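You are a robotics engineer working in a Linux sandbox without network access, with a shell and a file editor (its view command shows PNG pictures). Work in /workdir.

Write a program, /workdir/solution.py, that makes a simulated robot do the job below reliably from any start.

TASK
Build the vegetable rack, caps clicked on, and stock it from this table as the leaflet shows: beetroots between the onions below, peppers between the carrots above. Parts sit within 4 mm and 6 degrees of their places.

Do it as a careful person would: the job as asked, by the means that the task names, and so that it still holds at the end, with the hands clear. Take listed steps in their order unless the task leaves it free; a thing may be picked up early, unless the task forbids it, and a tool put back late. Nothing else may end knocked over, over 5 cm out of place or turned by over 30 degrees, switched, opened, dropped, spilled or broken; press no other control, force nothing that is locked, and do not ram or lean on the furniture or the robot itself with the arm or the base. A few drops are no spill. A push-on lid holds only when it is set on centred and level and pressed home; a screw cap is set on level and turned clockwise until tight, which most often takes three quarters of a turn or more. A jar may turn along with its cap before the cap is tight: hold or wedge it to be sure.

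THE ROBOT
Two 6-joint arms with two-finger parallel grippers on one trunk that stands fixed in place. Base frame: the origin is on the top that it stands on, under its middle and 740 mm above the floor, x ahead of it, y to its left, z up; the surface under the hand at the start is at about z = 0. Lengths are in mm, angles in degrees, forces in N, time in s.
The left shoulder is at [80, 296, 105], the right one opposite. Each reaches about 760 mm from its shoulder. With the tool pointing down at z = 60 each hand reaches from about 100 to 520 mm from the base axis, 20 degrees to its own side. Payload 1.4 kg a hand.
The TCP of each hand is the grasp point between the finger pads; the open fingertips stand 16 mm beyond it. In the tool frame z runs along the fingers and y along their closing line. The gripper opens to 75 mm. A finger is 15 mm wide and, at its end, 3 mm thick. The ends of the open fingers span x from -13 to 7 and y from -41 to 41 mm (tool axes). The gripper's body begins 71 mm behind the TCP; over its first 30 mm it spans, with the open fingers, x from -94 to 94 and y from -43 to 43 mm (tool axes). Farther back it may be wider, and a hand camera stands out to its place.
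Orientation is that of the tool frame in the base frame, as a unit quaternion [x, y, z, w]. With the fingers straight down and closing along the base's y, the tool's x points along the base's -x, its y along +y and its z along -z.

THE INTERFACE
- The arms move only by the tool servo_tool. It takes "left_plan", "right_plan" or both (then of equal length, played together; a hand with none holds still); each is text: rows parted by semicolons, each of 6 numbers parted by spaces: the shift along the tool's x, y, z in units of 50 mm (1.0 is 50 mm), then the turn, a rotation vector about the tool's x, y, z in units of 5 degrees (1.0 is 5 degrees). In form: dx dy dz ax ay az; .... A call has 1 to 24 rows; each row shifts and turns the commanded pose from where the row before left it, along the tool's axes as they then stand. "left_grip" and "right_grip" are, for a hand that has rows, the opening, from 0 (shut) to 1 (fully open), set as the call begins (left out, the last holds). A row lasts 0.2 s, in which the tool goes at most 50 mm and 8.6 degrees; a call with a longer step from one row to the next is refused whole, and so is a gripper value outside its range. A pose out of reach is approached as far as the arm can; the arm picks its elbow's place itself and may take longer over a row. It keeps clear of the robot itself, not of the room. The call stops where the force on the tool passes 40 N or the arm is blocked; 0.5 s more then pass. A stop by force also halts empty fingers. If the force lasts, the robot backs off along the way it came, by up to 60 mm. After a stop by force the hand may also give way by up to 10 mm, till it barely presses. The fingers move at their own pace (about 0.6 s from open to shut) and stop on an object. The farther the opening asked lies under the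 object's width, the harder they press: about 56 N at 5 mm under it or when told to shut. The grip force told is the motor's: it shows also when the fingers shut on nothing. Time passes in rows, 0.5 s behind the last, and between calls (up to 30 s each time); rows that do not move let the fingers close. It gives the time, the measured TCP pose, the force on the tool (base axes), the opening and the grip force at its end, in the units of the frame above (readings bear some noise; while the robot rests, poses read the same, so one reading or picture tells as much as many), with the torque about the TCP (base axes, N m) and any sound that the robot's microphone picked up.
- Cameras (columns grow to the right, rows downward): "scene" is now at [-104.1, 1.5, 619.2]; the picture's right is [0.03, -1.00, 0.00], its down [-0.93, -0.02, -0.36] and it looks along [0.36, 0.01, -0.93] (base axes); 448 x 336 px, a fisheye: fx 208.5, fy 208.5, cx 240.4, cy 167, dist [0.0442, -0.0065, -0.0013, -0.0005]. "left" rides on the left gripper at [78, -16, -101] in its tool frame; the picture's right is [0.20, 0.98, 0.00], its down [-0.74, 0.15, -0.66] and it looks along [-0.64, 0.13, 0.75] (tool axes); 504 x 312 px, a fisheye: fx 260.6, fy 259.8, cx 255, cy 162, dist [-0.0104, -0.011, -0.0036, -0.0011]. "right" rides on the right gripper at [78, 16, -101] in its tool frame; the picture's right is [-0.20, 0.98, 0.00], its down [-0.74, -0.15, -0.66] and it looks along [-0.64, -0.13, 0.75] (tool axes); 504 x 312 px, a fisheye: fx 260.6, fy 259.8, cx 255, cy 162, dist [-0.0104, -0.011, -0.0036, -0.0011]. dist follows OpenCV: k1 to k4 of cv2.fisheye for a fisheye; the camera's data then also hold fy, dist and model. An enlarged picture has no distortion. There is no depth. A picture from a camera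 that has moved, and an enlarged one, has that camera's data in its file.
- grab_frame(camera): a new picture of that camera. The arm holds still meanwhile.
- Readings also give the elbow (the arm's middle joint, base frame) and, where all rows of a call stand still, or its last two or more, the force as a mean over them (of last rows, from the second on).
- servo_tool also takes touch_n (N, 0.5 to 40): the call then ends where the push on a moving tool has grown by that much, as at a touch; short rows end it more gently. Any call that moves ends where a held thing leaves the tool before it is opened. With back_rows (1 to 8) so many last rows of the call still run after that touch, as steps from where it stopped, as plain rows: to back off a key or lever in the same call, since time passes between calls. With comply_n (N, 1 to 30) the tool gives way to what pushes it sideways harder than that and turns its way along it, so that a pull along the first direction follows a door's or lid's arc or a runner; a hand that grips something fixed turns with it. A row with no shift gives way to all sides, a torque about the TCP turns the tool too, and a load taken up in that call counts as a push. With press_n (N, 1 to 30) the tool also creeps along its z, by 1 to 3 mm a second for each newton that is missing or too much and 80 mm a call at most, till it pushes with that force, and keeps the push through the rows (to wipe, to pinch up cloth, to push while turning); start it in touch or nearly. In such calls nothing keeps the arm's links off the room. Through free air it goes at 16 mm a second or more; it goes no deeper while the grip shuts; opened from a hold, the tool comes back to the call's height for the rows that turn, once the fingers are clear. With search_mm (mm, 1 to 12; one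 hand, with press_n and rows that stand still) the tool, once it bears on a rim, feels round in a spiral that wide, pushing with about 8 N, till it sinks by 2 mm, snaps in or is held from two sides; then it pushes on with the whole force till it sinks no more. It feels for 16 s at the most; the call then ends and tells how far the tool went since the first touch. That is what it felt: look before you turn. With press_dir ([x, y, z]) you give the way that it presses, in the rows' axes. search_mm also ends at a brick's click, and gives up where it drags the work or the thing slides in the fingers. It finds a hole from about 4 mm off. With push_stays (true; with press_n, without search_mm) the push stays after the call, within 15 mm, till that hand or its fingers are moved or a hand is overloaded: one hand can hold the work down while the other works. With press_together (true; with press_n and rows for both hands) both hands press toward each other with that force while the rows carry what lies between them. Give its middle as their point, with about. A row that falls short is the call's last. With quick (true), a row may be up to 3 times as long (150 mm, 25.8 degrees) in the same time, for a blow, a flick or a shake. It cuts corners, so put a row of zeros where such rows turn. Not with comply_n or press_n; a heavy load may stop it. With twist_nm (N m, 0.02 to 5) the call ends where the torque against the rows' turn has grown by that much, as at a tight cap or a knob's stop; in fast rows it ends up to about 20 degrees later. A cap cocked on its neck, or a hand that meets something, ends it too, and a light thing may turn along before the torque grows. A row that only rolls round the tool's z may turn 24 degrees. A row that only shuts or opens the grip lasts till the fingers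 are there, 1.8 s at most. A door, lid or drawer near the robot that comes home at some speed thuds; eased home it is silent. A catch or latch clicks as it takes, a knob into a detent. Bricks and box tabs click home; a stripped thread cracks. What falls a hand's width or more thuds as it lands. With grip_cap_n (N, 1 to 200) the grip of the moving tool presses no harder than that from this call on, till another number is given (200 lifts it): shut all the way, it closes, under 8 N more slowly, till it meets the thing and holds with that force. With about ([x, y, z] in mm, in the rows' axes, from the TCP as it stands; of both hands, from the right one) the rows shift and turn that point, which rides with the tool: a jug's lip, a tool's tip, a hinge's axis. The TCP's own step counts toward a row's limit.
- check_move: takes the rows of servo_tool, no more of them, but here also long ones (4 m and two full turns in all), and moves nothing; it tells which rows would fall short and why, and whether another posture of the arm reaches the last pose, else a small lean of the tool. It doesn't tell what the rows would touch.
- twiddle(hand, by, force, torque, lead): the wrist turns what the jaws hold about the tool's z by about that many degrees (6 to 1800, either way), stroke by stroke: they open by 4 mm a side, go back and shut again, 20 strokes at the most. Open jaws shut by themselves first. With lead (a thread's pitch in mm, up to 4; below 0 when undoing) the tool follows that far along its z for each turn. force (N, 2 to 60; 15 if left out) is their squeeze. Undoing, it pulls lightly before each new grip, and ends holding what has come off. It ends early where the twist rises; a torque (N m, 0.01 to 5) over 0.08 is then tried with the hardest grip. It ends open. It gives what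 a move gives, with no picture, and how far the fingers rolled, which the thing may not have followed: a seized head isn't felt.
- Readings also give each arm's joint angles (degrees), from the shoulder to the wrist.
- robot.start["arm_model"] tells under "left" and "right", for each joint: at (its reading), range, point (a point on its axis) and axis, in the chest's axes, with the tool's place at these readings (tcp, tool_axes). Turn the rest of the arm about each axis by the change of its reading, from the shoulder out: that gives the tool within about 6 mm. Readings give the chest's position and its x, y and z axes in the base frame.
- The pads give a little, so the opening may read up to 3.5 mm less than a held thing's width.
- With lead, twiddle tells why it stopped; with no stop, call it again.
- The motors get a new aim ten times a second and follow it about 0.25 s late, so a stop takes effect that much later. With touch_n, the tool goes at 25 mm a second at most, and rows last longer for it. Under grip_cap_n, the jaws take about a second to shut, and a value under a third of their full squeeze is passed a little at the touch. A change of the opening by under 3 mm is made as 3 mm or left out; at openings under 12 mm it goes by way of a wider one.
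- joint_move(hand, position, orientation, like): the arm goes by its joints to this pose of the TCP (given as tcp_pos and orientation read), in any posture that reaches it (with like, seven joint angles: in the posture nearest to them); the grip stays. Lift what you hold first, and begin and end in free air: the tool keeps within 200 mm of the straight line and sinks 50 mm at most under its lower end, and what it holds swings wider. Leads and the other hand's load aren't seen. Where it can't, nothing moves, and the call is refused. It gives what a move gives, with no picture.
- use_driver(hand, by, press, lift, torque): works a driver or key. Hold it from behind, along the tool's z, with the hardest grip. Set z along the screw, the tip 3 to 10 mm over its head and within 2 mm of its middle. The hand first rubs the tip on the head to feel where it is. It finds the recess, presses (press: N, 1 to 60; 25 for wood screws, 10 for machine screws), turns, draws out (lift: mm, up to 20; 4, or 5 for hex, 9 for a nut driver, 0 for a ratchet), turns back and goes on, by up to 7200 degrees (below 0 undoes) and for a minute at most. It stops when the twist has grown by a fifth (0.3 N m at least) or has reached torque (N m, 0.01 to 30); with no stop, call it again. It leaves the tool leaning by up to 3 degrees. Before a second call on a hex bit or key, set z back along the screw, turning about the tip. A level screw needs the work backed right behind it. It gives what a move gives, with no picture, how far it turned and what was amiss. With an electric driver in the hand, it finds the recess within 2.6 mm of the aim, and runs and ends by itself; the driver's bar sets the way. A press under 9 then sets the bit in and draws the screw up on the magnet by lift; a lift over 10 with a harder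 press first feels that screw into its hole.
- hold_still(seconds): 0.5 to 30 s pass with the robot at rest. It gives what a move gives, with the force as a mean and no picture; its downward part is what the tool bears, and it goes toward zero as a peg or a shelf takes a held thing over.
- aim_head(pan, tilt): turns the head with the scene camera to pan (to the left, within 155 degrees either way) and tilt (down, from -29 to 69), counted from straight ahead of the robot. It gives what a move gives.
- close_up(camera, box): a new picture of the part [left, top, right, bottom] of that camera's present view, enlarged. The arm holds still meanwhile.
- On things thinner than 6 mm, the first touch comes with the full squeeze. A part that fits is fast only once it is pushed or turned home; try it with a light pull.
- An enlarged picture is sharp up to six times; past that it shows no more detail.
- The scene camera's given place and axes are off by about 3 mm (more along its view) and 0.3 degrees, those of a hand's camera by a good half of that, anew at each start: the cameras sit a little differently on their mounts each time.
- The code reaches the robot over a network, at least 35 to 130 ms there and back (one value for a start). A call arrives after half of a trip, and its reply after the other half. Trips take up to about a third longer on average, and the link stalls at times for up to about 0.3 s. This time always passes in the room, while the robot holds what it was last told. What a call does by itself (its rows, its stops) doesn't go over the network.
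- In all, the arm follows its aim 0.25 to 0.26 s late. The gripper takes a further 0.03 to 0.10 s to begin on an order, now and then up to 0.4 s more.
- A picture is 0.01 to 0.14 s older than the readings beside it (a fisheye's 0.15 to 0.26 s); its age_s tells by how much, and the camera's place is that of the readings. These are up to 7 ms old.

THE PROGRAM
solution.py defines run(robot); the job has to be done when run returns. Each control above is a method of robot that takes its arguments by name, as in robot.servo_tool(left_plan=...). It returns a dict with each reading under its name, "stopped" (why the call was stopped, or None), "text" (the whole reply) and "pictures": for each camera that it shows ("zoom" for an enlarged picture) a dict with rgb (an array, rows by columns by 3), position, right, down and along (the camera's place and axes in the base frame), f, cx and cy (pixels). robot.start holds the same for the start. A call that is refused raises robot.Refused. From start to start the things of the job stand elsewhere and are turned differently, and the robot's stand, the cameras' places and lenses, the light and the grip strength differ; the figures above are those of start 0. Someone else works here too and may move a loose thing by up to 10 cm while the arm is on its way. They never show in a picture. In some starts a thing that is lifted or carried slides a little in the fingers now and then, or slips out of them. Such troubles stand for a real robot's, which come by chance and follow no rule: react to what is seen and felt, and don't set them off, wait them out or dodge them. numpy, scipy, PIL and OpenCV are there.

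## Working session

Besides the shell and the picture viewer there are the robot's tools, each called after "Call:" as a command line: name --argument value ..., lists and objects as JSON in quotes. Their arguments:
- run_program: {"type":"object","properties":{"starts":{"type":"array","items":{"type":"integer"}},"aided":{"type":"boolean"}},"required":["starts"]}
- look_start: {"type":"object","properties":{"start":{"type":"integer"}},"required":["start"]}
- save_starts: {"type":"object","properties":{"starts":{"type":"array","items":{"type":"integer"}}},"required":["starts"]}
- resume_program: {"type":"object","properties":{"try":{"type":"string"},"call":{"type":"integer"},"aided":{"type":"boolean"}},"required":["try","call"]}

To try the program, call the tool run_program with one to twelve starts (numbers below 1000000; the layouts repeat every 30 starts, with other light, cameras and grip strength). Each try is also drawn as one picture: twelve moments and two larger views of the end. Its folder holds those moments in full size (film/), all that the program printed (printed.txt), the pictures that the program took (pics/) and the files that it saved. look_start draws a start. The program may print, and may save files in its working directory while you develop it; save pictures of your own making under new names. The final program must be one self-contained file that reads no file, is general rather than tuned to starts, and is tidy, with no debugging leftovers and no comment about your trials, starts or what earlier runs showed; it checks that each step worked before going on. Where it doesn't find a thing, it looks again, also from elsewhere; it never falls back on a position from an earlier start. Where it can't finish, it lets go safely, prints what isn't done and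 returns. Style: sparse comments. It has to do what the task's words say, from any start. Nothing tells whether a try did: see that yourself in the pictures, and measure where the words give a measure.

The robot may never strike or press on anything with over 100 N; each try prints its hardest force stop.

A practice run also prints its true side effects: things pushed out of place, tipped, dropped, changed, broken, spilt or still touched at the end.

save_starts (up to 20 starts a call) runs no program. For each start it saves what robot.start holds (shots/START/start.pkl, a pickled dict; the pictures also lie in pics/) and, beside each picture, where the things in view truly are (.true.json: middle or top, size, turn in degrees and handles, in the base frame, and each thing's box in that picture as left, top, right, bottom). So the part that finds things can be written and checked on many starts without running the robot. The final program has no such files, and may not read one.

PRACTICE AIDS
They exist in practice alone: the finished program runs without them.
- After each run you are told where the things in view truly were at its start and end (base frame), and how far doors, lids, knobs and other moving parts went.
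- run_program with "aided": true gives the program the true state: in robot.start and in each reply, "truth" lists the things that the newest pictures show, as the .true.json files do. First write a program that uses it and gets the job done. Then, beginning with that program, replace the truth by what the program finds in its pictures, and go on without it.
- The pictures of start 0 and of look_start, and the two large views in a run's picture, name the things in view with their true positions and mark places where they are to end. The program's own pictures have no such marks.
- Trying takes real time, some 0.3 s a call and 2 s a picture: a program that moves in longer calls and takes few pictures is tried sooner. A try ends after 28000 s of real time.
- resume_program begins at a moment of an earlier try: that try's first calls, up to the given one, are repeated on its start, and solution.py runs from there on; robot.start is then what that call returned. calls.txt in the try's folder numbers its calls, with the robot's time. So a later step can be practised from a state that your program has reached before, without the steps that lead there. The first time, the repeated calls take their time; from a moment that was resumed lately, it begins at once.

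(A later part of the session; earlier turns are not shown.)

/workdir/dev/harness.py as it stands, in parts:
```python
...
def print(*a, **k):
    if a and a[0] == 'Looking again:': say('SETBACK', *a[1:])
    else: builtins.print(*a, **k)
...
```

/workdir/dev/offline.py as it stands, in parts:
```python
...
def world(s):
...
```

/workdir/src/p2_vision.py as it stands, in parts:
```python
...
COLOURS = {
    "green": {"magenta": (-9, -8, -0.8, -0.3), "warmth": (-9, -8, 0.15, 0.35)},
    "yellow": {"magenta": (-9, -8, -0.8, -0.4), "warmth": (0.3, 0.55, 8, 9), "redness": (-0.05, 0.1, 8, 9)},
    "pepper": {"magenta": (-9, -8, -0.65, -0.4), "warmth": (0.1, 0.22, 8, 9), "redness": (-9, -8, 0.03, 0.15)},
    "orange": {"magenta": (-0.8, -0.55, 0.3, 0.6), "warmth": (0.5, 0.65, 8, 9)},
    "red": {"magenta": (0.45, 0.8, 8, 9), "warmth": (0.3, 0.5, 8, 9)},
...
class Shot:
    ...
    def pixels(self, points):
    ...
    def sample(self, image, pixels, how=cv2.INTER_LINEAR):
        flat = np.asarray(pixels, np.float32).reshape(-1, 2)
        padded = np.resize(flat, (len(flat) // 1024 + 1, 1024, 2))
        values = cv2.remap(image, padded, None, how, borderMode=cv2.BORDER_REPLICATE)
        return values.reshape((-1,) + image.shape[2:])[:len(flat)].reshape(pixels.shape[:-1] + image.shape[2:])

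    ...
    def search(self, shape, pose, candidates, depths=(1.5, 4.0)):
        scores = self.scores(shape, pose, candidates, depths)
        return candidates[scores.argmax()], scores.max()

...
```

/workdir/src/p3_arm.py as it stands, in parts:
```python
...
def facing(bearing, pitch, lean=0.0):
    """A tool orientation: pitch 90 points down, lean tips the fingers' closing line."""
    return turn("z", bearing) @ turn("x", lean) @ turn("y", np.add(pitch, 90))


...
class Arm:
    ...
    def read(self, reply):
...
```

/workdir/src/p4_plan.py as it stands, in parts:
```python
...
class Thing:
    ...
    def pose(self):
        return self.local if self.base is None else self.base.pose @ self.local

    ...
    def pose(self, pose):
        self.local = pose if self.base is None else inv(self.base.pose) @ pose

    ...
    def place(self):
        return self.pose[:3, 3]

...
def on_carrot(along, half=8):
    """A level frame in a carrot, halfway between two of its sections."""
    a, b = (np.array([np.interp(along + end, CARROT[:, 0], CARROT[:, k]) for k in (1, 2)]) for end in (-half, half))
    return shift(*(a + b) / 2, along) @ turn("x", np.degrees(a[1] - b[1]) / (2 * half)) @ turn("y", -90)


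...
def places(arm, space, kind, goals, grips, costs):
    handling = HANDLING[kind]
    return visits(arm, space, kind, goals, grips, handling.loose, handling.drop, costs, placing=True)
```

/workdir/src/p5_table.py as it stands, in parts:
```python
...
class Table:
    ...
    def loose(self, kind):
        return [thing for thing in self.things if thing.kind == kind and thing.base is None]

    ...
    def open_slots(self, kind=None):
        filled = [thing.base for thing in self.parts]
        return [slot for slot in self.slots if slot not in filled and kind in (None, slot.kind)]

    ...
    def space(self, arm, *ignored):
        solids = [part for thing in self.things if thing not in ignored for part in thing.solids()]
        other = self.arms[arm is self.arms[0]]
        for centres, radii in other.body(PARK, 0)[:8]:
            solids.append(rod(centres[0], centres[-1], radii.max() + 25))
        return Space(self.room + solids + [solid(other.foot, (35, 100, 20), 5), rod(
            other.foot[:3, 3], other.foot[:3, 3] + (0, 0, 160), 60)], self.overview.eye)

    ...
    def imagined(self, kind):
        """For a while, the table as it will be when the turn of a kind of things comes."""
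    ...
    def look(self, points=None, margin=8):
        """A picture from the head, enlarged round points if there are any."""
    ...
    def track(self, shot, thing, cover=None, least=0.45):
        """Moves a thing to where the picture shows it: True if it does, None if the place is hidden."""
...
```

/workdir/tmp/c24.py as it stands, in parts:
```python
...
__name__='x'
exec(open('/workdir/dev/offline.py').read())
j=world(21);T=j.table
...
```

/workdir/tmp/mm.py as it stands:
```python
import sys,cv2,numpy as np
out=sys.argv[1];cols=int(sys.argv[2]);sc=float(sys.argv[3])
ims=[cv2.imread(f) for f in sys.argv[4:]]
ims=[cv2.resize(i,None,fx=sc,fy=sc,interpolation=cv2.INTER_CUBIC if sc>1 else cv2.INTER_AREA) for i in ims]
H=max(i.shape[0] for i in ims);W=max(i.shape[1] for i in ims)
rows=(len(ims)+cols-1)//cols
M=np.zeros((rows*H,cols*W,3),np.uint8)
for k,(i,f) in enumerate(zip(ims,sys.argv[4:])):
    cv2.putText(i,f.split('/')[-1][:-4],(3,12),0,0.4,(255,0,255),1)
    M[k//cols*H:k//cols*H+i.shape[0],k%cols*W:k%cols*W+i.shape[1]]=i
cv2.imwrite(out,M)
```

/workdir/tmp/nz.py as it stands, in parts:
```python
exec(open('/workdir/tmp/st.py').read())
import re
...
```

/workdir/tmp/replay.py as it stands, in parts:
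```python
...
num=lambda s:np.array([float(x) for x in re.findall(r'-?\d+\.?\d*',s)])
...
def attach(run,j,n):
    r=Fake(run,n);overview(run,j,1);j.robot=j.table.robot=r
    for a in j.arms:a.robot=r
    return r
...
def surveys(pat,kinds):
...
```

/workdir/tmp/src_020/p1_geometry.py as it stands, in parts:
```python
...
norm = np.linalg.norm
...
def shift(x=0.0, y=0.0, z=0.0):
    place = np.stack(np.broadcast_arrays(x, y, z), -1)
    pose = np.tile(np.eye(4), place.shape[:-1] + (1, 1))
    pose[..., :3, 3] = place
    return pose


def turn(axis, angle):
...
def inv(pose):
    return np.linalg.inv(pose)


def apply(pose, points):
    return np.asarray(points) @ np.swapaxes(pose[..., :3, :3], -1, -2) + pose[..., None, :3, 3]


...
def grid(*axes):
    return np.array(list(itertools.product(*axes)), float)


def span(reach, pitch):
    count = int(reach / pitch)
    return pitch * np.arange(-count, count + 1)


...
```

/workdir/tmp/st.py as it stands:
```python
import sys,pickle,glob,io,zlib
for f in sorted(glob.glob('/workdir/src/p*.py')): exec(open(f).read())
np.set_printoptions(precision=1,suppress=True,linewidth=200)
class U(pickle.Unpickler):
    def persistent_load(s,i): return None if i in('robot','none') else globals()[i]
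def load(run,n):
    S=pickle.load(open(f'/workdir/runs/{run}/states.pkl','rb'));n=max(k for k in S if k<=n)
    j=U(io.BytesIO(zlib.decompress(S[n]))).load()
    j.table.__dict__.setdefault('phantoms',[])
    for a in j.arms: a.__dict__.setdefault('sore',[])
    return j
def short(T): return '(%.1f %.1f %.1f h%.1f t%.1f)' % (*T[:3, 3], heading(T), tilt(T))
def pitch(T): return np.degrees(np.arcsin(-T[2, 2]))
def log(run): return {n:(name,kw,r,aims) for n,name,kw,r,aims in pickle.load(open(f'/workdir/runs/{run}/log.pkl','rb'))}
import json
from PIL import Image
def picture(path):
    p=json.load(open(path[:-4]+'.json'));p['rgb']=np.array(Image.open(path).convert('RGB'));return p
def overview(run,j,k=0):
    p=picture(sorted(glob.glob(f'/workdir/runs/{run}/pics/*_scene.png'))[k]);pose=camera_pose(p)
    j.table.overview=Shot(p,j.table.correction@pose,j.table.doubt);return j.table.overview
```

```bash
cd /workdir; cat > tmp/cf.py <<'EOF'
import sys
argv=sys.argv[1:];sys.argv=sys.argv[:1]
__name__='x';exec(open('/workdir/dev/offline.py').read())
pit, bearing, along, lean = grid(np.arange(45, 136, 7.5), (0, 180), span(40, 20), span(34, 8.5)).T
grips = on_carrot(along) @ shift(z=1) @ turn("x", lean) @ facing(bearing, pit) @ shift(1, 0, -10)
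base=((pit - 85) / 35) ** 2 + ((along - 15) / 50) ** 2
for s in map(int,argv):
    j=world(s);T=j.table;out=[]
    with T.imagined('carrot'):
        for slot in sorted(T.open_slots('carrot'),key=lambda q:q.place[0]):
            best={}
            for arm in j.arms:
                sp=T.space(arm,*T.loose('carrot'))
                for flip in (0,180):
                    v=places(arm,sp,'carrot',(slot.pose@turn('x',flip))[None],grips,base[:,None]);c=np.array([x.cost for x in v])
                    for L in (17,26,34):
                        k=np.where(abs(lean)<=L,c,np.inf).argmin();cc=np.where(abs(lean)<=L,c,np.inf)[k]
                        if cc<best.get(L,(np.inf,))[0]: best[L]=(cc,arm.name[0],pit[k],lean[k],along[k])
            out.append(' '.join('%4.1f%s p%.0f l%.0f a%.0f'%best[L] if L in best else '   -   ' for L in (17,26,34)))
    print(s,T.green.place[:2],' || '.join(out),flush=True)
EOF
(OMP_NUM_THREADS=1 python3 tmp/cf.py $(seq 0 14) > tmp/o1.txt &  OMP_NUM_THREADS=1 python3 tmp/cf.py $(seq 15 29) > tmp/o2.txt; wait); cat tmp/o1.txt tmp/o2.txt
```

```text
0 [290. -85.]  4.7l p60 l17 a40  4.7l p60 l17 a40  4.7l p60 l17 a40 ||  1.9r p90 l17 a20  1.9r p90 l17 a20  1.9r p90 l17 a20
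1 [232.  51.]  4.9r p68 l8 a40  4.9r p68 l8 a40  4.9r p68 l8 a40 ||  1.9l p82 l17 a20  1.9l p82 l17 a20  1.9l p82 l17 a20
2 [ 251. -343.]    -       -       -    ||  1.7r p90 l17 a20  1.7r p90 l17 a20  1.7r p90 l17 a20
3 [271. -47.]  3.9l p68 l17 a40  3.9l p68 l17 a40  3.9l p68 l17 a40 ||  1.8r p90 l17 a20  1.8r p90 l17 a20  1.8r p90 l17 a20
4 [ 272. -332.]    -       -       -    ||  1.6r p90 l17 a20  1.6r p90 l17 a20  1.6r p90 l17 a20
5 [237.  38.]  4.6l p68 l17 a40  4.6l p68 l17 a40  4.6l p68 l17 a40 ||  2.1r p82 l17 a20  2.1r p82 l17 a20  2.1r p82 l17 a20
6 [259.  55.]  5.8r p60 l-17 a40  5.8r p60 l-17 a40  5.8r p60 l-17 a40 ||  1.9l p82 l17 a20  1.9l p82 l17 a20  1.9l p82 l17 a20
7 [166. -10.]  3.7r p68 l17 a40  3.7r p68 l17 a40  3.7r p68 l17 a40 ||  2.1r p82 l17 a20  2.1r p82 l17 a20  2.1r p82 l17 a20
8 [ 270. -269.] 14.3l p45 l17 a40 14.3l p45 l17 a40 14.3l p45 l17 a40 ||  1.6r p90 l17 a20  1.6r p90 l17 a20  1.6r p90 l17 a20
9 [233. -21.]  3.8l p68 l17 a40  3.8l p68 l17 a40  3.8l p68 l17 a40 ||  2.0r p82 l17 a20  2.0r p82 l17 a20  2.0r p82 l17 a20
10 [ 273. -337.]    -       -       -    ||  1.6r p90 l17 a20  1.6r p90 l17 a20  1.6r p90 l17 a20
11 [232.  60.]  5.3r p68 l8 a40  5.3r p68 l8 a40  5.3r p68 l8 a40 ||  1.9l p82 l17 a20  1.9l p82 l17 a20  1.9l p82 l17 a20
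12 [259.  45.]  5.0r p68 l-17 a40  5.0r p68 l-17 a40  5.0r p68 l-17 a40 ||  1.9l p82 l17 a20  1.9l p82 l17 a20  1.9l p82 l17 a20
13 [ 274. -273.] 14.7l p45 l17 a40 14.7l p45 l17 a40 14.7l p45 l17 a40 ||  1.6r p90 l17 a20  1.6r p90 l17 a20  1.6r p90 l17 a20
14 [ 253. -250.]  7.2l p52 l17 a40  7.2l p52 l17 a40  7.2l p52 l17 a40 ||  1.7r p90 l17 a20  1.7r p90 l17 a20  1.7r p90 l17 a20
15 [ 255. -271.] 14.6l p45 l17 a40 14.6l p45 l17 a40 14.6l p45 l17 a40 ||  1.7r p90 l17 a20  1.7r p90 l17 a20  1.7r p90 l17 a20
16 [257. -62.]  3.9l p68 l17 a40  3.9l p68 l17 a40  3.9l p68 l17 a40 ||  1.8r p90 l17 a20  1.8r p90 l17 a20  1.8r p90 l17 a20
17 [231. -46.]  4.0l p68 l17 a40  4.0l p68 l17 a40  4.0l p68 l17 a40 ||  2.0r p82 l17 a20  2.0r p82 l17 a20  2.0r p82 l17 a20
18 [177.  62.]  3.0l p75 l17 a20  3.0l p75 l17 a20  3.0l p75 l17 a20 ||  2.1r p82 l17 a20  2.1r p82 l17 a20  2.1r p82 l17 a20
19 [283.  43.]  6.1r p60 l-17 a40  6.1r p60 l-17 a40  6.1r p60 l-17 a40 ||  2.0l p82 l17 a20  2.0l p82 l17 a20  2.0l p82 l17 a20
20 [259.  39.]  5.0r p68 l8 a40  5.0r p68 l8 a40  5.0r p68 l8 a40 ||  1.9l p82 l17 a20  1.9l p82 l17 a20  1.9l p82 l17 a20
21 [ 275. -239.]  7.6l p52 l17 a40  7.6l p52 l17 a40  7.6l p52 l17 a40 ||  1.6r p90 l17 a20  1.6r p90 l17 a20  1.6r p90 l17 a20
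22 [229. -49.]  3.7r p68 l17 a40  3.7r p68 l17 a40  3.7r p68 l17 a40 ||  2.1r p82 l17 a20  2.1r p82 l17 a20  2.1r p82 l17 a20
23 [212.  -5.]  1.8r p82 l17 a20  1.8r p82 l17 a20  1.8r p82 l17 a20 ||  1.6l p90 l17 a20  1.6l p90 l17 a20  1.6l p90 l17 a20
24 [241.  77.]  5.7r p60 l-17 a40  5.7r p60 l-17 a40  5.7r p60 l-17 a40 ||  1.9l p82 l17 a20  1.9l p82 l17 a20  1.9l p82 l17 a20
25 [210.  35.]  1.9r p82 l17 a20  1.9r p82 l17 a20  1.9r p82 l17 a20 ||  1.6l p90 l17 a20  1.6l p90 l17 a20  1.6l p90 l17 a20
26 [ 249. -264.] 14.0l p45 l17 a40 14.0l p45 l17 a40 14.0l p45 l17 a40 ||  1.7r p90 l17 a20  1.7r p90 l17 a20  1.7r p90 l17 a20
27 [259. -23.]  4.0l p68 l17 a40  4.0l p68 l17 a40  4.0l p68 l17 a40 ||  2.0r p82 l17 a20  2.0r p82 l17 a20  2.0r p82 l17 a20
28 [229. -61.]  3.7l p68 l17 a40  3.7l p68 l17 a40  3.7l p68 l17 a40 ||  1.8r p90 l17 a20  1.8r p90 l17 a20  1.8r p90 l17 a20
29 [262.  47.]  5.0l p60 l17 a40  5.0l p60 l17 a40  5.0l p60 l17 a40 ||  2.0l p82 l17 a20  2.0l p82 l17 a20  2.0l p82 l17 a20
```

```bash
cd /workdir; for s in 96 110 95; do grep "fit carrot cam448" runs/025_start$s/log.txt | tail -5 | cut -c1-150; done; python3 tmp/mm.py tmp/v.png 3 0.75 $(ls runs/025_start96/f8*_carrot.jpg | tail -2) $(ls runs/025_start110/f8*_carrot.jpg | tail -4)
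```

```text
[747 1172s]    fit carrot cam448 m0.98 (304.9 49.4 190.6 h106.5 t90.4) moved [ 0.7 -1.9 -1.2 -0.7 -0.  -0.4] sd [0.6 0.5 0.7 0.5 0.6 0.4]
[765 1199s]    fit carrot cam448 m1.00 (205.4 61.8 145.0 h-159.1 t89.9) moved [-3.2  3.6  0.  -0.   0.   0. ] sd [0.8 0.6 0.4 0.3 0.3 0.4]
[766 1199s]    fit carrot cam448 m0.76 (308.4 51.9 145.4 h12.2 t90.0) moved [ 0.2 -1.8  0.   0.   0.   1.1] sd [0.6 0.5 0.4 0.3 0.3 0.3]
[836 1306s]    fit carrot cam448 m0.99 (205.6 62.2 145.0 h-162.8 t89.9) moved [ 0.3  0.2  0.  -0.   0.   0. ] sd [0.8 0.6 0.4 0.3 0.3 0.4]
[837 1306s]    fit carrot cam448 m0.81 (308.8 49.0 145.4 h19.6 t90.1) moved [ 0.4 -3.1  0.  -0.   0.  -0.6] sd [0.6 0.6 0.4 0.3 0.3 0.3]
[782 1185s]    fit carrot cam448 m0.74 (306.8 30.8 145.0 h-57.4 t89.9) moved [ 0.5 -1.7 -0.  -0.  -0.   0.9] sd [0.6 0.5 0.4 0.3 0.3 0.3]
[845 1279s]    fit carrot cam448 m0.99 (207.8 50.4 144.4 h57.5 t90.2) moved [ 0.7  3.3 -0.  -0.   0.   0.3] sd [0.7 0.6 0.4 0.3 0.3 0.3]
[846 1279s]    fit carrot cam448 m0.87 (306.9 31.3 145.0 h-38.6 t89.9) moved [-0.1 -0.4  0.   0.  -0.  -0.3] sd [0.6 0.6 0.4 0.3 0.3 0.3]
[885 1326s]    fit carrot cam448 m0.89 (207.4 45.4 144.3 h51.6 t90.1) moved [-0.5 -4.6  0.   0.   0.  -0.3] sd [0.7 0.7 0.4 0.3 0.3 0.4]
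[886 1326s]    fit carrot cam448 m0.80 (306.7 29.0 145.0 h-34.0 t89.9) moved [-0.3 -1.9  0.   0.   0.  -0.5] sd [0.6 0.6 0.4 0.3 0.3 0.3]
[855 1269s]    fit carrot cam448 m0.97 (190.6 32.3 188.4 h99.9 t88.4) moved [ 0.3 -3.1 -0.8  1.   0.1 -0.2] sd [0.5 0.4 0.8 0.6 0.6 0.4]
[869 1290s]    fit carrot cam448 m0.76 (287.5 45.9 145.3 h13.6 t90.0) moved [ 1.2  2.6  0.1 -0.   0.   0.1] sd [0.6 0.5 0.4 0.3 0.3 0.3]
[870 1290s]    fit carrot cam448 m0.99 (187.6 34.4 145.0 h168.1 t90.0) moved [ 2.1 -1.7 -0.   0.  -0.  -0.5] sd [0.7 0.7 0.4 0.3 0.3 0.4]
[934 1386s]    fit carrot cam448 m0.90 (287.3 46.2 145.4 h12.2 t90.0) moved [-0.3  0.1  0.  -0.  -0.  -0.2] sd [0.6 0.5 0.4 0.3 0.3 0.3]
[935 1386s]    fit carrot cam448 m0.90 (186.9 37.5 145.2 h-170.6 t90.0) moved [-0.9  3.   0.  -0.  -0.   0.7] sd [0.7 0.8 0.4 0.3 0.3 0.4]
```

View /workdir/tmp/v.png

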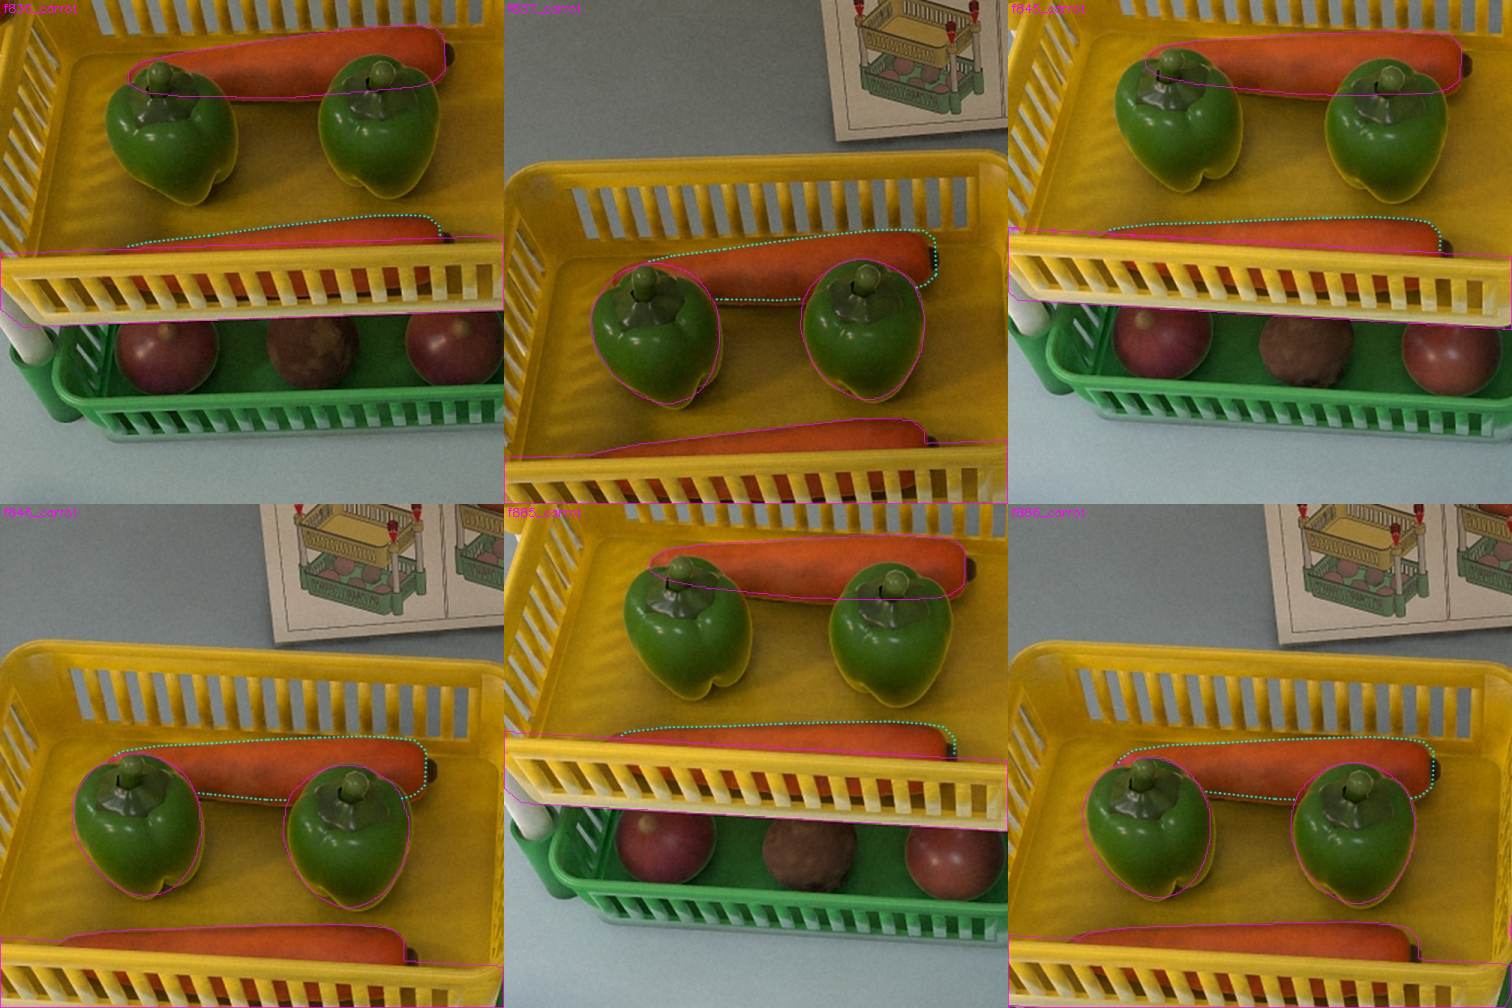

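```bash
cd /workdir; cat > tmp/cs.py <<'EOF'
exec(open('/workdir/tmp/replay.py').read())
np.set_printoptions(precision=2,suppress=True,linewidth=200)
last=None
for run,n,j,t,true,yaw in surveys('02[345]*',['carrot']):
    if run==last or t.place[0]<t.base.base.place[0]: continue
    last=run
    sh=j.table.look(t.points);P=t.base.pose@shift(*true)@(t.local@inv(shift(*t.local[:3,3])) if 0 else shift(*-t.local[:3,3])@t.local)
    pts=apply(P,[(-2,0,z) for z in (-66,-40,0,40,62,68,72,75,78,81,84,90)])
    px=sh.pixels(pts)
    print(run[4:],sh.sample(sh.maps['redness'],px),sh.sample(sh.maps['light'],px)[[2,4,9]].round())
EOF
OMP_NUM_THREADS=1 python3 tmp/cs.py
```

```text
start30 [0.73 0.82 0.75 0.78 0.86 0.94 0.95 0.67 0.4  0.31 0.32 0.34] [146. 126. 118.]
start32 [0.82 0.9  0.82 0.89 0.94 0.97 1.   0.99 0.85 0.36 0.36 0.37] [186. 177. 152.]
start34 [0.78 0.87 0.79 0.87 0.92 0.96 0.97 0.95 0.55 0.37 0.38 0.34] [204. 190. 148.]
start39 [0.74 0.85 0.8  0.82 0.91 0.97 1.01 0.85 0.46 0.33 0.33 0.32] [194. 159. 144.]
start45 [0.82 0.85 0.9  0.94 1.01 0.98 0.57 0.42 0.45 0.42 0.38 0.36] [129. 139.  72.]
start48 [0.79 0.88 0.86 0.89 0.99 1.02 1.06 0.75 0.51 0.41 0.41 0.41] [175. 152. 134.]
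start51 [0.64 0.79 0.77 0.82 0.91 0.87 0.91 0.92 0.59 0.23 0.25 0.26] [130. 133. 110.]
start55 [0.83 0.87 0.87 0.88 0.91 1.01 0.75 0.37 0.42 0.36 0.33 0.34] [139. 153.  92.]
start63 [0.79 0.86 0.79 0.83 0.93 0.97 0.99 0.84 0.46 0.35 0.35 0.34] [177. 143. 141.]
start64 [0.78 0.88 0.79 0.86 0.92 0.97 0.96 0.96 0.54 0.38 0.37 0.35] [179. 170. 144.]
start67 [0.76 0.83 0.8  0.83 0.92 0.97 1.   0.68 0.44 0.35 0.35 0.34] [176. 152. 129.]
start68 [0.72 0.87 0.83 0.9  0.92 0.96 0.97 0.96 0.82 0.32 0.34 0.33] [138. 140. 124.]
start70 [0.77 0.85 0.77 0.85 0.9  0.93 0.94 0.92 0.38 0.33 0.33 0.31] [187. 176. 152.]
start71 [0.75 0.82 0.8  0.84 0.9  0.98 0.99 0.63 0.44 0.35 0.36 0.37] [226. 200. 142.]
start72 [0.75 0.86 0.8  0.86 0.93 1.01 1.04 0.52 0.45 0.38 0.38 0.38] [177. 151. 108.]
start75 [0.77 0.92 0.86 0.9  0.96 0.97 1.   1.01 0.81 0.38 0.38 0.37] [160. 154. 128.]
start81 [0.79 0.9  0.85 0.92 0.97 1.   1.01 1.03 0.77 0.4  0.4  0.4 ] [195. 198. 171.]
start86 [0.74 0.84 0.88 0.93 0.91 0.96 0.9  0.36 0.4  0.35 0.33 0.32] [147. 146.  93.]
start103 [0.78 0.91 0.86 0.91 0.96 0.98 0.98 0.99 0.7  0.34 0.35 0.35] [130. 131.  96.]
start104 [0.73 0.86 0.84 0.89 0.92 0.95 0.96 0.96 0.6  0.31 0.3  0.3 ] [174. 176. 154.]
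start106 [0.81 0.89 0.85 0.82 0.9  0.96 1.03 0.87 0.47 0.34 0.35 0.35] [171. 133. 134.]
start107 [0.77 0.83 0.79 0.79 0.88 0.96 1.01 0.67 0.44 0.35 0.36 0.36] [148. 146. 124.]
start109 [0.74 0.8  0.79 0.79 0.88 0.96 0.96 0.55 0.44 0.32 0.31 0.3 ] [174. 153. 124.]
start110 [0.76 0.82 0.79 0.82 0.87 0.98 1.01 0.54 0.42 0.32 0.33 0.32] [179. 158. 128.]
start112 [0.74 0.83 0.76 0.77 0.84 0.95 0.99 0.68 0.42 0.32 0.33 0.33] [170. 148. 136.]
start113 [0.71 0.82 0.79 0.84 0.93 0.96 0.97 1.04 1.01 0.48 0.31 0.3 ] [160. 144. 129.]
start95 [0.79 0.81 0.8  0.83 0.83 0.82 0.95 0.5  0.36 0.3  0.29 0.3 ] [167. 151. 120.]
start96 [0.77 0.84 0.83 0.83 0.92 1.   1.   0.64 0.44 0.36 0.37 0.37] [157. 142. 102.]
```

```bash
cd /workdir; cat > tmp/cm.py <<'EOF'
exec(open('/workdir/tmp/replay.py').read())
np.set_printoptions(precision=2,suppress=True,linewidth=200)
def surveys_all(pat,kinds):
    for f in sorted(glob.glob('/workdir/runs/%s/log.txt'%pat)):
        run=f.split('/')[-2];fits=[];snap=0
        for l in open(f):
            if 'RECOVER' in l: fits=[]
            m=re.search(r'^\[(\d+) .*fit (\w+) cam448 m[\d.]+ \((.*?)\)',l)
            if m: fits.append((int(m[1]),m[2],num(m[3])[:3]))
            m=re.search(r'^\[(\d+) .*?\]    (onion|beetroot|carrot|pepper) \((.*?)\) [\d.]+ placed (\[.*?\]) misfit [\d.]+ TRUE \(array\((\[.*?\])\), (.*?),',l)
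            if m and m[2] in kinds and np.abs(num(m[5])).max()<45:
                c=[x for x in fits if x[1]==m[2] and norm(x[2]-num(m[3])[:3])<0.2]
                if not c: continue
                j=load(run,int(m[1]));attach(run,j,c[0][0]-1)
                t=min((t for t in j.table.things if t.kind==m[2]),key=lambda t:norm(t.place-c[0][2]))
                if t.base: yield run,c[0][0],j,t,num(m[5]),float(m[6])
if __name__=='__main__':
  V=[eval(a) for a in sys.argv[2:]];E=[[] for v in V];O=dict(COLOURS['orange'])
  for run,n,j,t,true,yaw in surveys_all(sys.argv[1],['carrot']):
    shot=j.table.look(t.points);p=t.pose
    for v,e in zip(V,E):
        COLOURS['orange']={**O,**({'redness':(*v,8,9)} if v else {})};shot.maps.pop('orange',None)
        t.pose=p;r=j.table.track(shot,t);e.append(np.r_[(t.local[:3,3]-true)[1:]*(1,np.sign(t.local[2,2])),bool(r),t.place[0]<t.base.base.place[0]])
  for v,e in zip(V,E):
    e=np.array(e)
    for near in (0,1):
        x=e[e[:,3]==near];print(v,'near' if near else 'far',len(x),'ok',x[:,2].mean(),'mean',x[:,:2].mean(0),'sd',x[:,:2].std(0),'max',abs(x[:,:2]).max(0))
EOF
(OMP_NUM_THREADS=1 python3 tmp/cm.py '024*' None '(0.5,0.7)' '(0.55,0.75)' > tmp/o1.txt &  OMP_NUM_THREADS=1 python3 tmp/cm.py '025*' None '(0.5,0.7)' '(0.55,0.75)' > tmp/o2.txt; wait); cat tmp/o1.txt tmp/o2.txt
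```

```text
None far 42 ok 1.0 mean [-0.6   0.24] sd [0.7  0.95] max [1.64 4.08]
None near 42 ok 1.0 mean [-0.54  0.25] sd [0.49 0.7 ] max [1.2  1.61]
(0.5, 0.7) far 42 ok 1.0 mean [-0.62  0.18] sd [0.65 1.  ] max [1.82 3.44]
(0.5, 0.7) near 42 ok 1.0 mean [-0.46  0.26] sd [0.54 0.7 ] max [1.33 1.51]
(0.55, 0.75) far 42 ok 1.0 mean [-0.59  0.31] sd [0.65 1.17] max [1.89 5.97]
(0.55, 0.75) near 42 ok 1.0 mean [-0.43  0.26] sd [0.54 0.71] max [1.39 1.51]
None far 29 ok 1.0 mean [-0.47  0.4 ] sd [0.73 1.33] max [1.81 4.46]
None near 34 ok 1.0 mean [-0.55  0.13] sd [0.6  1.17] max [1.74 5.49]
(0.5, 0.7) far 29 ok 1.0 mean [-0.33  0.23] sd [0.67 0.89] max [1.7  2.49]
(0.5, 0.7) near 34 ok 1.0 mean [-0.43  0.14] sd [0.55 0.71] max [1.41 1.34]
(0.55, 0.75) far 29 ok 1.0 mean [-0.32  0.27] sd [0.65 0.84] max [1.65 2.33]
(0.55, 0.75) near 34 ok 1.0 mean [-0.42  0.15] sd [0.53 0.71] max [1.46 1.29]
```

```bash
cd /workdir; grep -B7 -m1 "SETBACK" runs/025_start95/log.txt | cut -c1-190; python3 - <<'EOF'
exec(open('/workdir/tmp/st.py').read())
L=log('025_start95')
for n in (81,82,83):
    print(n,L[n][0],str(L[n][1])[:260],L[n][2]['text'][:330].replace('\n',' | '), L[n][2]['right_joint angles'])
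EOF
grep -B11 -m1 "SETBACK" runs/025_start109/log.txt | cut -c1-210;  grep -A60 -m1 "SETBACK" runs/025_start109/log.txt | grep " cap " | cut -c1-170
```

```text
[75 115s]    learn right 6 miss [ 0.2  0.  -0.9  0.2 -0.2  0.2] tcp moved [-0.2 -0.3 -0.3] left [ 0.2  0.2 -0.4  0.1 -0.1  0.2]
[75 115s] TAKE left onion (221.0 -225.3 29.0 h0.0 t0.0) -> (263.0 117.1 29.0 h-83.2 t0.0) slot cost 1.8 2.6 pitch 75 75 [  78   50   55   60   86 -102] [ 57   4 123  47 103 -27]
[75 115s]    route right 2 0.0s gaps [ 36.  137.5  73.3]
[77 126s]    route left 2 0.0s gaps [134.2 114.7  32.8]
[80 136s]    fit onion cam504 m0.98 (221.2 -225.2 29.0 h-0.0 t0.0) moved [ 0.2  0.1  0.   0.   0.  -0. ] sd [2.2 2.  0.4 0.3 0.3 0. ]
[80 136s]    recheck onion (221.2 -225.2 29.0 h-0.0 t0.0) ([220.0, -228.0, 29.0], array([-1.2, -2.8, -0. ]), -84.0, 16)
[81 138s]    slide z57 err [-0.2 -0.4  1.9 -0.4 -0.1  0.1] F [0.3 0.3 2.1] open 68.1
[82 139s] SETBACK the arm fell short
81 servo_tool {'left_plan': '-0.00430 -0.00537 0.05575 0.00730 -0.00731 0.00529;-0.01265 -0.01579 0.16470 0.02126 -0.02150 0.01568;-0.02078 -0.02632 0.27370 0.03546 -0.03567 0.02608;-0.02027 -0.02612 0.27375 0.03562 -0.03561 0.02612;-0.01185 -0.01548 0.16478 0.02151 -0.0214 clock: 138.0 | left_tcp_pos: [208.4, -237.3, 75.4] | left_orientation: [0.984, -0.017, 0.004, 0.175] | left_ft_force: [0.3, 0.3, 2.1] | left_moment: [0.04, 0.01, 0.07] | left_opening: 68.1 | left_grasp_force: 0.1 | left_joint angles: [77.8, 47.0, 0.0, 53.3, 60.0, 86.0, -103.5] | left_elbow: [104.9, 92.1, 285.1] | right_tcp_pos: [291.7, -203.0, 59 [22.0, -37.6, 0.0, 92.4, 2.7, 90.4, 5.6]
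82 servo_tool {'left_plan': '0.00273 -0.00356 0.03520 0.00114 0.00527 -0.00692;0.00855 -0.01085 0.10978 0.00315 0.01656 -0.02157;0.01201 -0.01511 0.15580 0.00442 0.02350 -0.03063;0.00831 -0.01039 0.10966 0.00307 0.01655 -0.02157;0.00263 -0.00328 0.03513 0.00098 0.00530 -0.0 clock: 138.9 | left_tcp_pos: [208.3, -237.3, 75.3] | left_orientation: [0.984, -0.017, 0.004, 0.175] | left_ft_force: [1.0, 0.0, 0.9] | left_moment: [0.07, -0.02, 0.05] | left_opening: 68.1 | left_grasp_force: 0.0 | left_joint angles: [77.8, 47.0, 0.0, 53.3, 60.0, 86.0, -103.5] | left_elbow: [104.9, 92.1, 285.1] | left hand out of reach, approach [22.0, -37.6, 0.0, 92.4, 2.7, 90.4, 5.6]
83 servo_tool {'left_plan': '0.00312 0.00779 -0.03843 -0.00776 0.00498 -0.00324;0.00654 0.01613 -0.08224 -0.01657 0.01064 -0.00692;0.01172 0.02816 -0.15347 -0.03081 0.01983 -0.01289;0.01612 0.03691 -0.22545 -0.04504 0.02905 -0.01887;0.01775 0.03754 -0.27085 -0.05381 0.03481 clock: 141.7 | left_tcp_pos: [208.4, -221.5, 129.6] | left_orientation: [0.986, -0.016, 0.004, 0.167] | left_ft_force: [-0.7, 1.6, -2.1] | left_moment: [-0.07, -0.04, 0.0] | left_opening: 68.1 | left_grasp_force: 0.0 | left_joint angles: [77.4, 46.2, 0.0, 41.8, 73.2, 86.0, -103.7] | left_elbow: [105.9, 95.2, 288.0] | right_tcp_pos: [291.7, -202.9 [22.0, -37.6, 0.0, 92.5, 2.7, 90.4, 5.6]
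[683 1007s] PLACED cap (329.5 -81.0 189.9 h88.7 t0.3) local [0. 0. 0.] misfit 0.00 TRUE (array([ -10.2,  -84.4, -189.5]), -99.0, 0)
[683 1007s] SNAP 683
[683 1007s] TAKE left cap (401.5 451.4 0.0 h0.0 t0.0) -> (229.6 -78.6 189.5 h-41.3 t0.3) slot cost 3.2 5.6 pitch 60 60 [-20  12 119  23 105  27] [ 68  18  67  69 102  24]
[683 1007s]    route right 1 0.0s gaps [48.9 42.4]
[685 1014s]    route left 1 0.1s gaps [135.5  32.9]
[688 1022s]    fit cap cam504 m1.00 (400.5 452.8 -0.1 h-0.0 t0.0) moved [-1.1  1.4 -0.1  0.   0.  -0. ] sd [1.6 1.8 0.4 0.3 0.3 0. ]
[688 1022s]    recheck cap (400.5 452.8 -0.1 h-0.0 t0.0) ([402.0, 446.0, 9.0], array([ 1.5, -6.8,  0.1]), -44.0, 0)
[689 1024s]    slide z39 err [ 1.5 -0.7 -1.9 -0.2  0.3 -0.3] F [-3.  -1.5  2.4] open 42.2
[690 1026s]    slide z20 err [ 2.6 -1.1 -2.  -0.2  0.2 -0.3] F [-0.6 -0.9  3.7] open 42.2
[693 1029s]    settle err [ 0.2  0.  -0.8 -0.2  0.1  0.1] F [3.7 0.9 0. ]
[695 1031s]    fingers 0 -> 0.0 41.7
[695 1031s] SETBACK the fingers missed the cap
[708 1043s]    cap (335.2 172.0 190.4 h88.6 t0.3) 0.72 placed [0. 0. 0.] misfit 0.00 TRUE (array([ 224.9, -139.9, -189.5]), -44.0, 0)
[708 1043s]    cap (329.2 -80.9 189.7 h88.6 t0.3) 0.72 placed [0. 0. 0.] misfit 0.00 TRUE (array([ -10.2,  -84.4, -189.5]), -99.0, 0)
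[708 1043s]    cap (477.8 395.3 0.0 h0.0 t0.0) 0.75
[708 1043s]    cap (415.6 -92.3 0.0 h0.0 t0.0) 0.72
[708 1043s] TAKE left cap (477.8 395.3 0.0 h0.0 t0.0) -> (229.2 -78.5 189.3 h-41.4 t0.3) slot cost 3.0 5.5 pitch 60 60 [-14  22 107  23  83 -13] [ 68  18  67  69 102  24]
[711 1052s]    fit cap cam504 m1.00 (478.2 395.6 -0.1 h-0.0 t0.1) moved [ 0.4  0.3 -0.1  0.1 -0.   0. ] sd [2.  1.5 0.4 0.3 0.3 0. ]
[711 1052s]    recheck cap (478.2 395.6 -0.1 h-0.0 t0.1) ([479.0, 391.0, 9.0], array([ 0.8, -4.6,  0.1]), -44.0, 0)
[721 1071s]    fit cap cam504 m0.63 (227.7 -77.0 219.0 h-42.0 t1.3) moved [ 1.3 -0.9 -0.  -0.4 -0.4  0. ] sd [1.6 1.3 1.  1.3 1.3 1. ]
[722 1071s]    fit cap cam448 m0.37 (228.1 -77.0 218.6 h-41.9 t1.2) moved [-0.2  0.2  0.1 -0.   0.  -0. ] sd [0.9 0.5 1.  1.3 1.3 1. ]
[728 1078s]    fit cap cam504 m0.63 (228.1 -78.3 206.6 h-41.4 t0.6) moved [ 0.9 -0.8 -0.1 -0.   0.  -0. ] sd [1.6 1.3 1.1 1.3 1.3 1. ]
[729 1078s]    fit cap cam448 m0.47 (228.3 -78.7 206.0 h-41.4 t0.1) moved [-0.4 -0.  -0.1 -0.6 -0.2  0. ] sd [0.9 0.5 1.  1.2 1.3 1. ]
```

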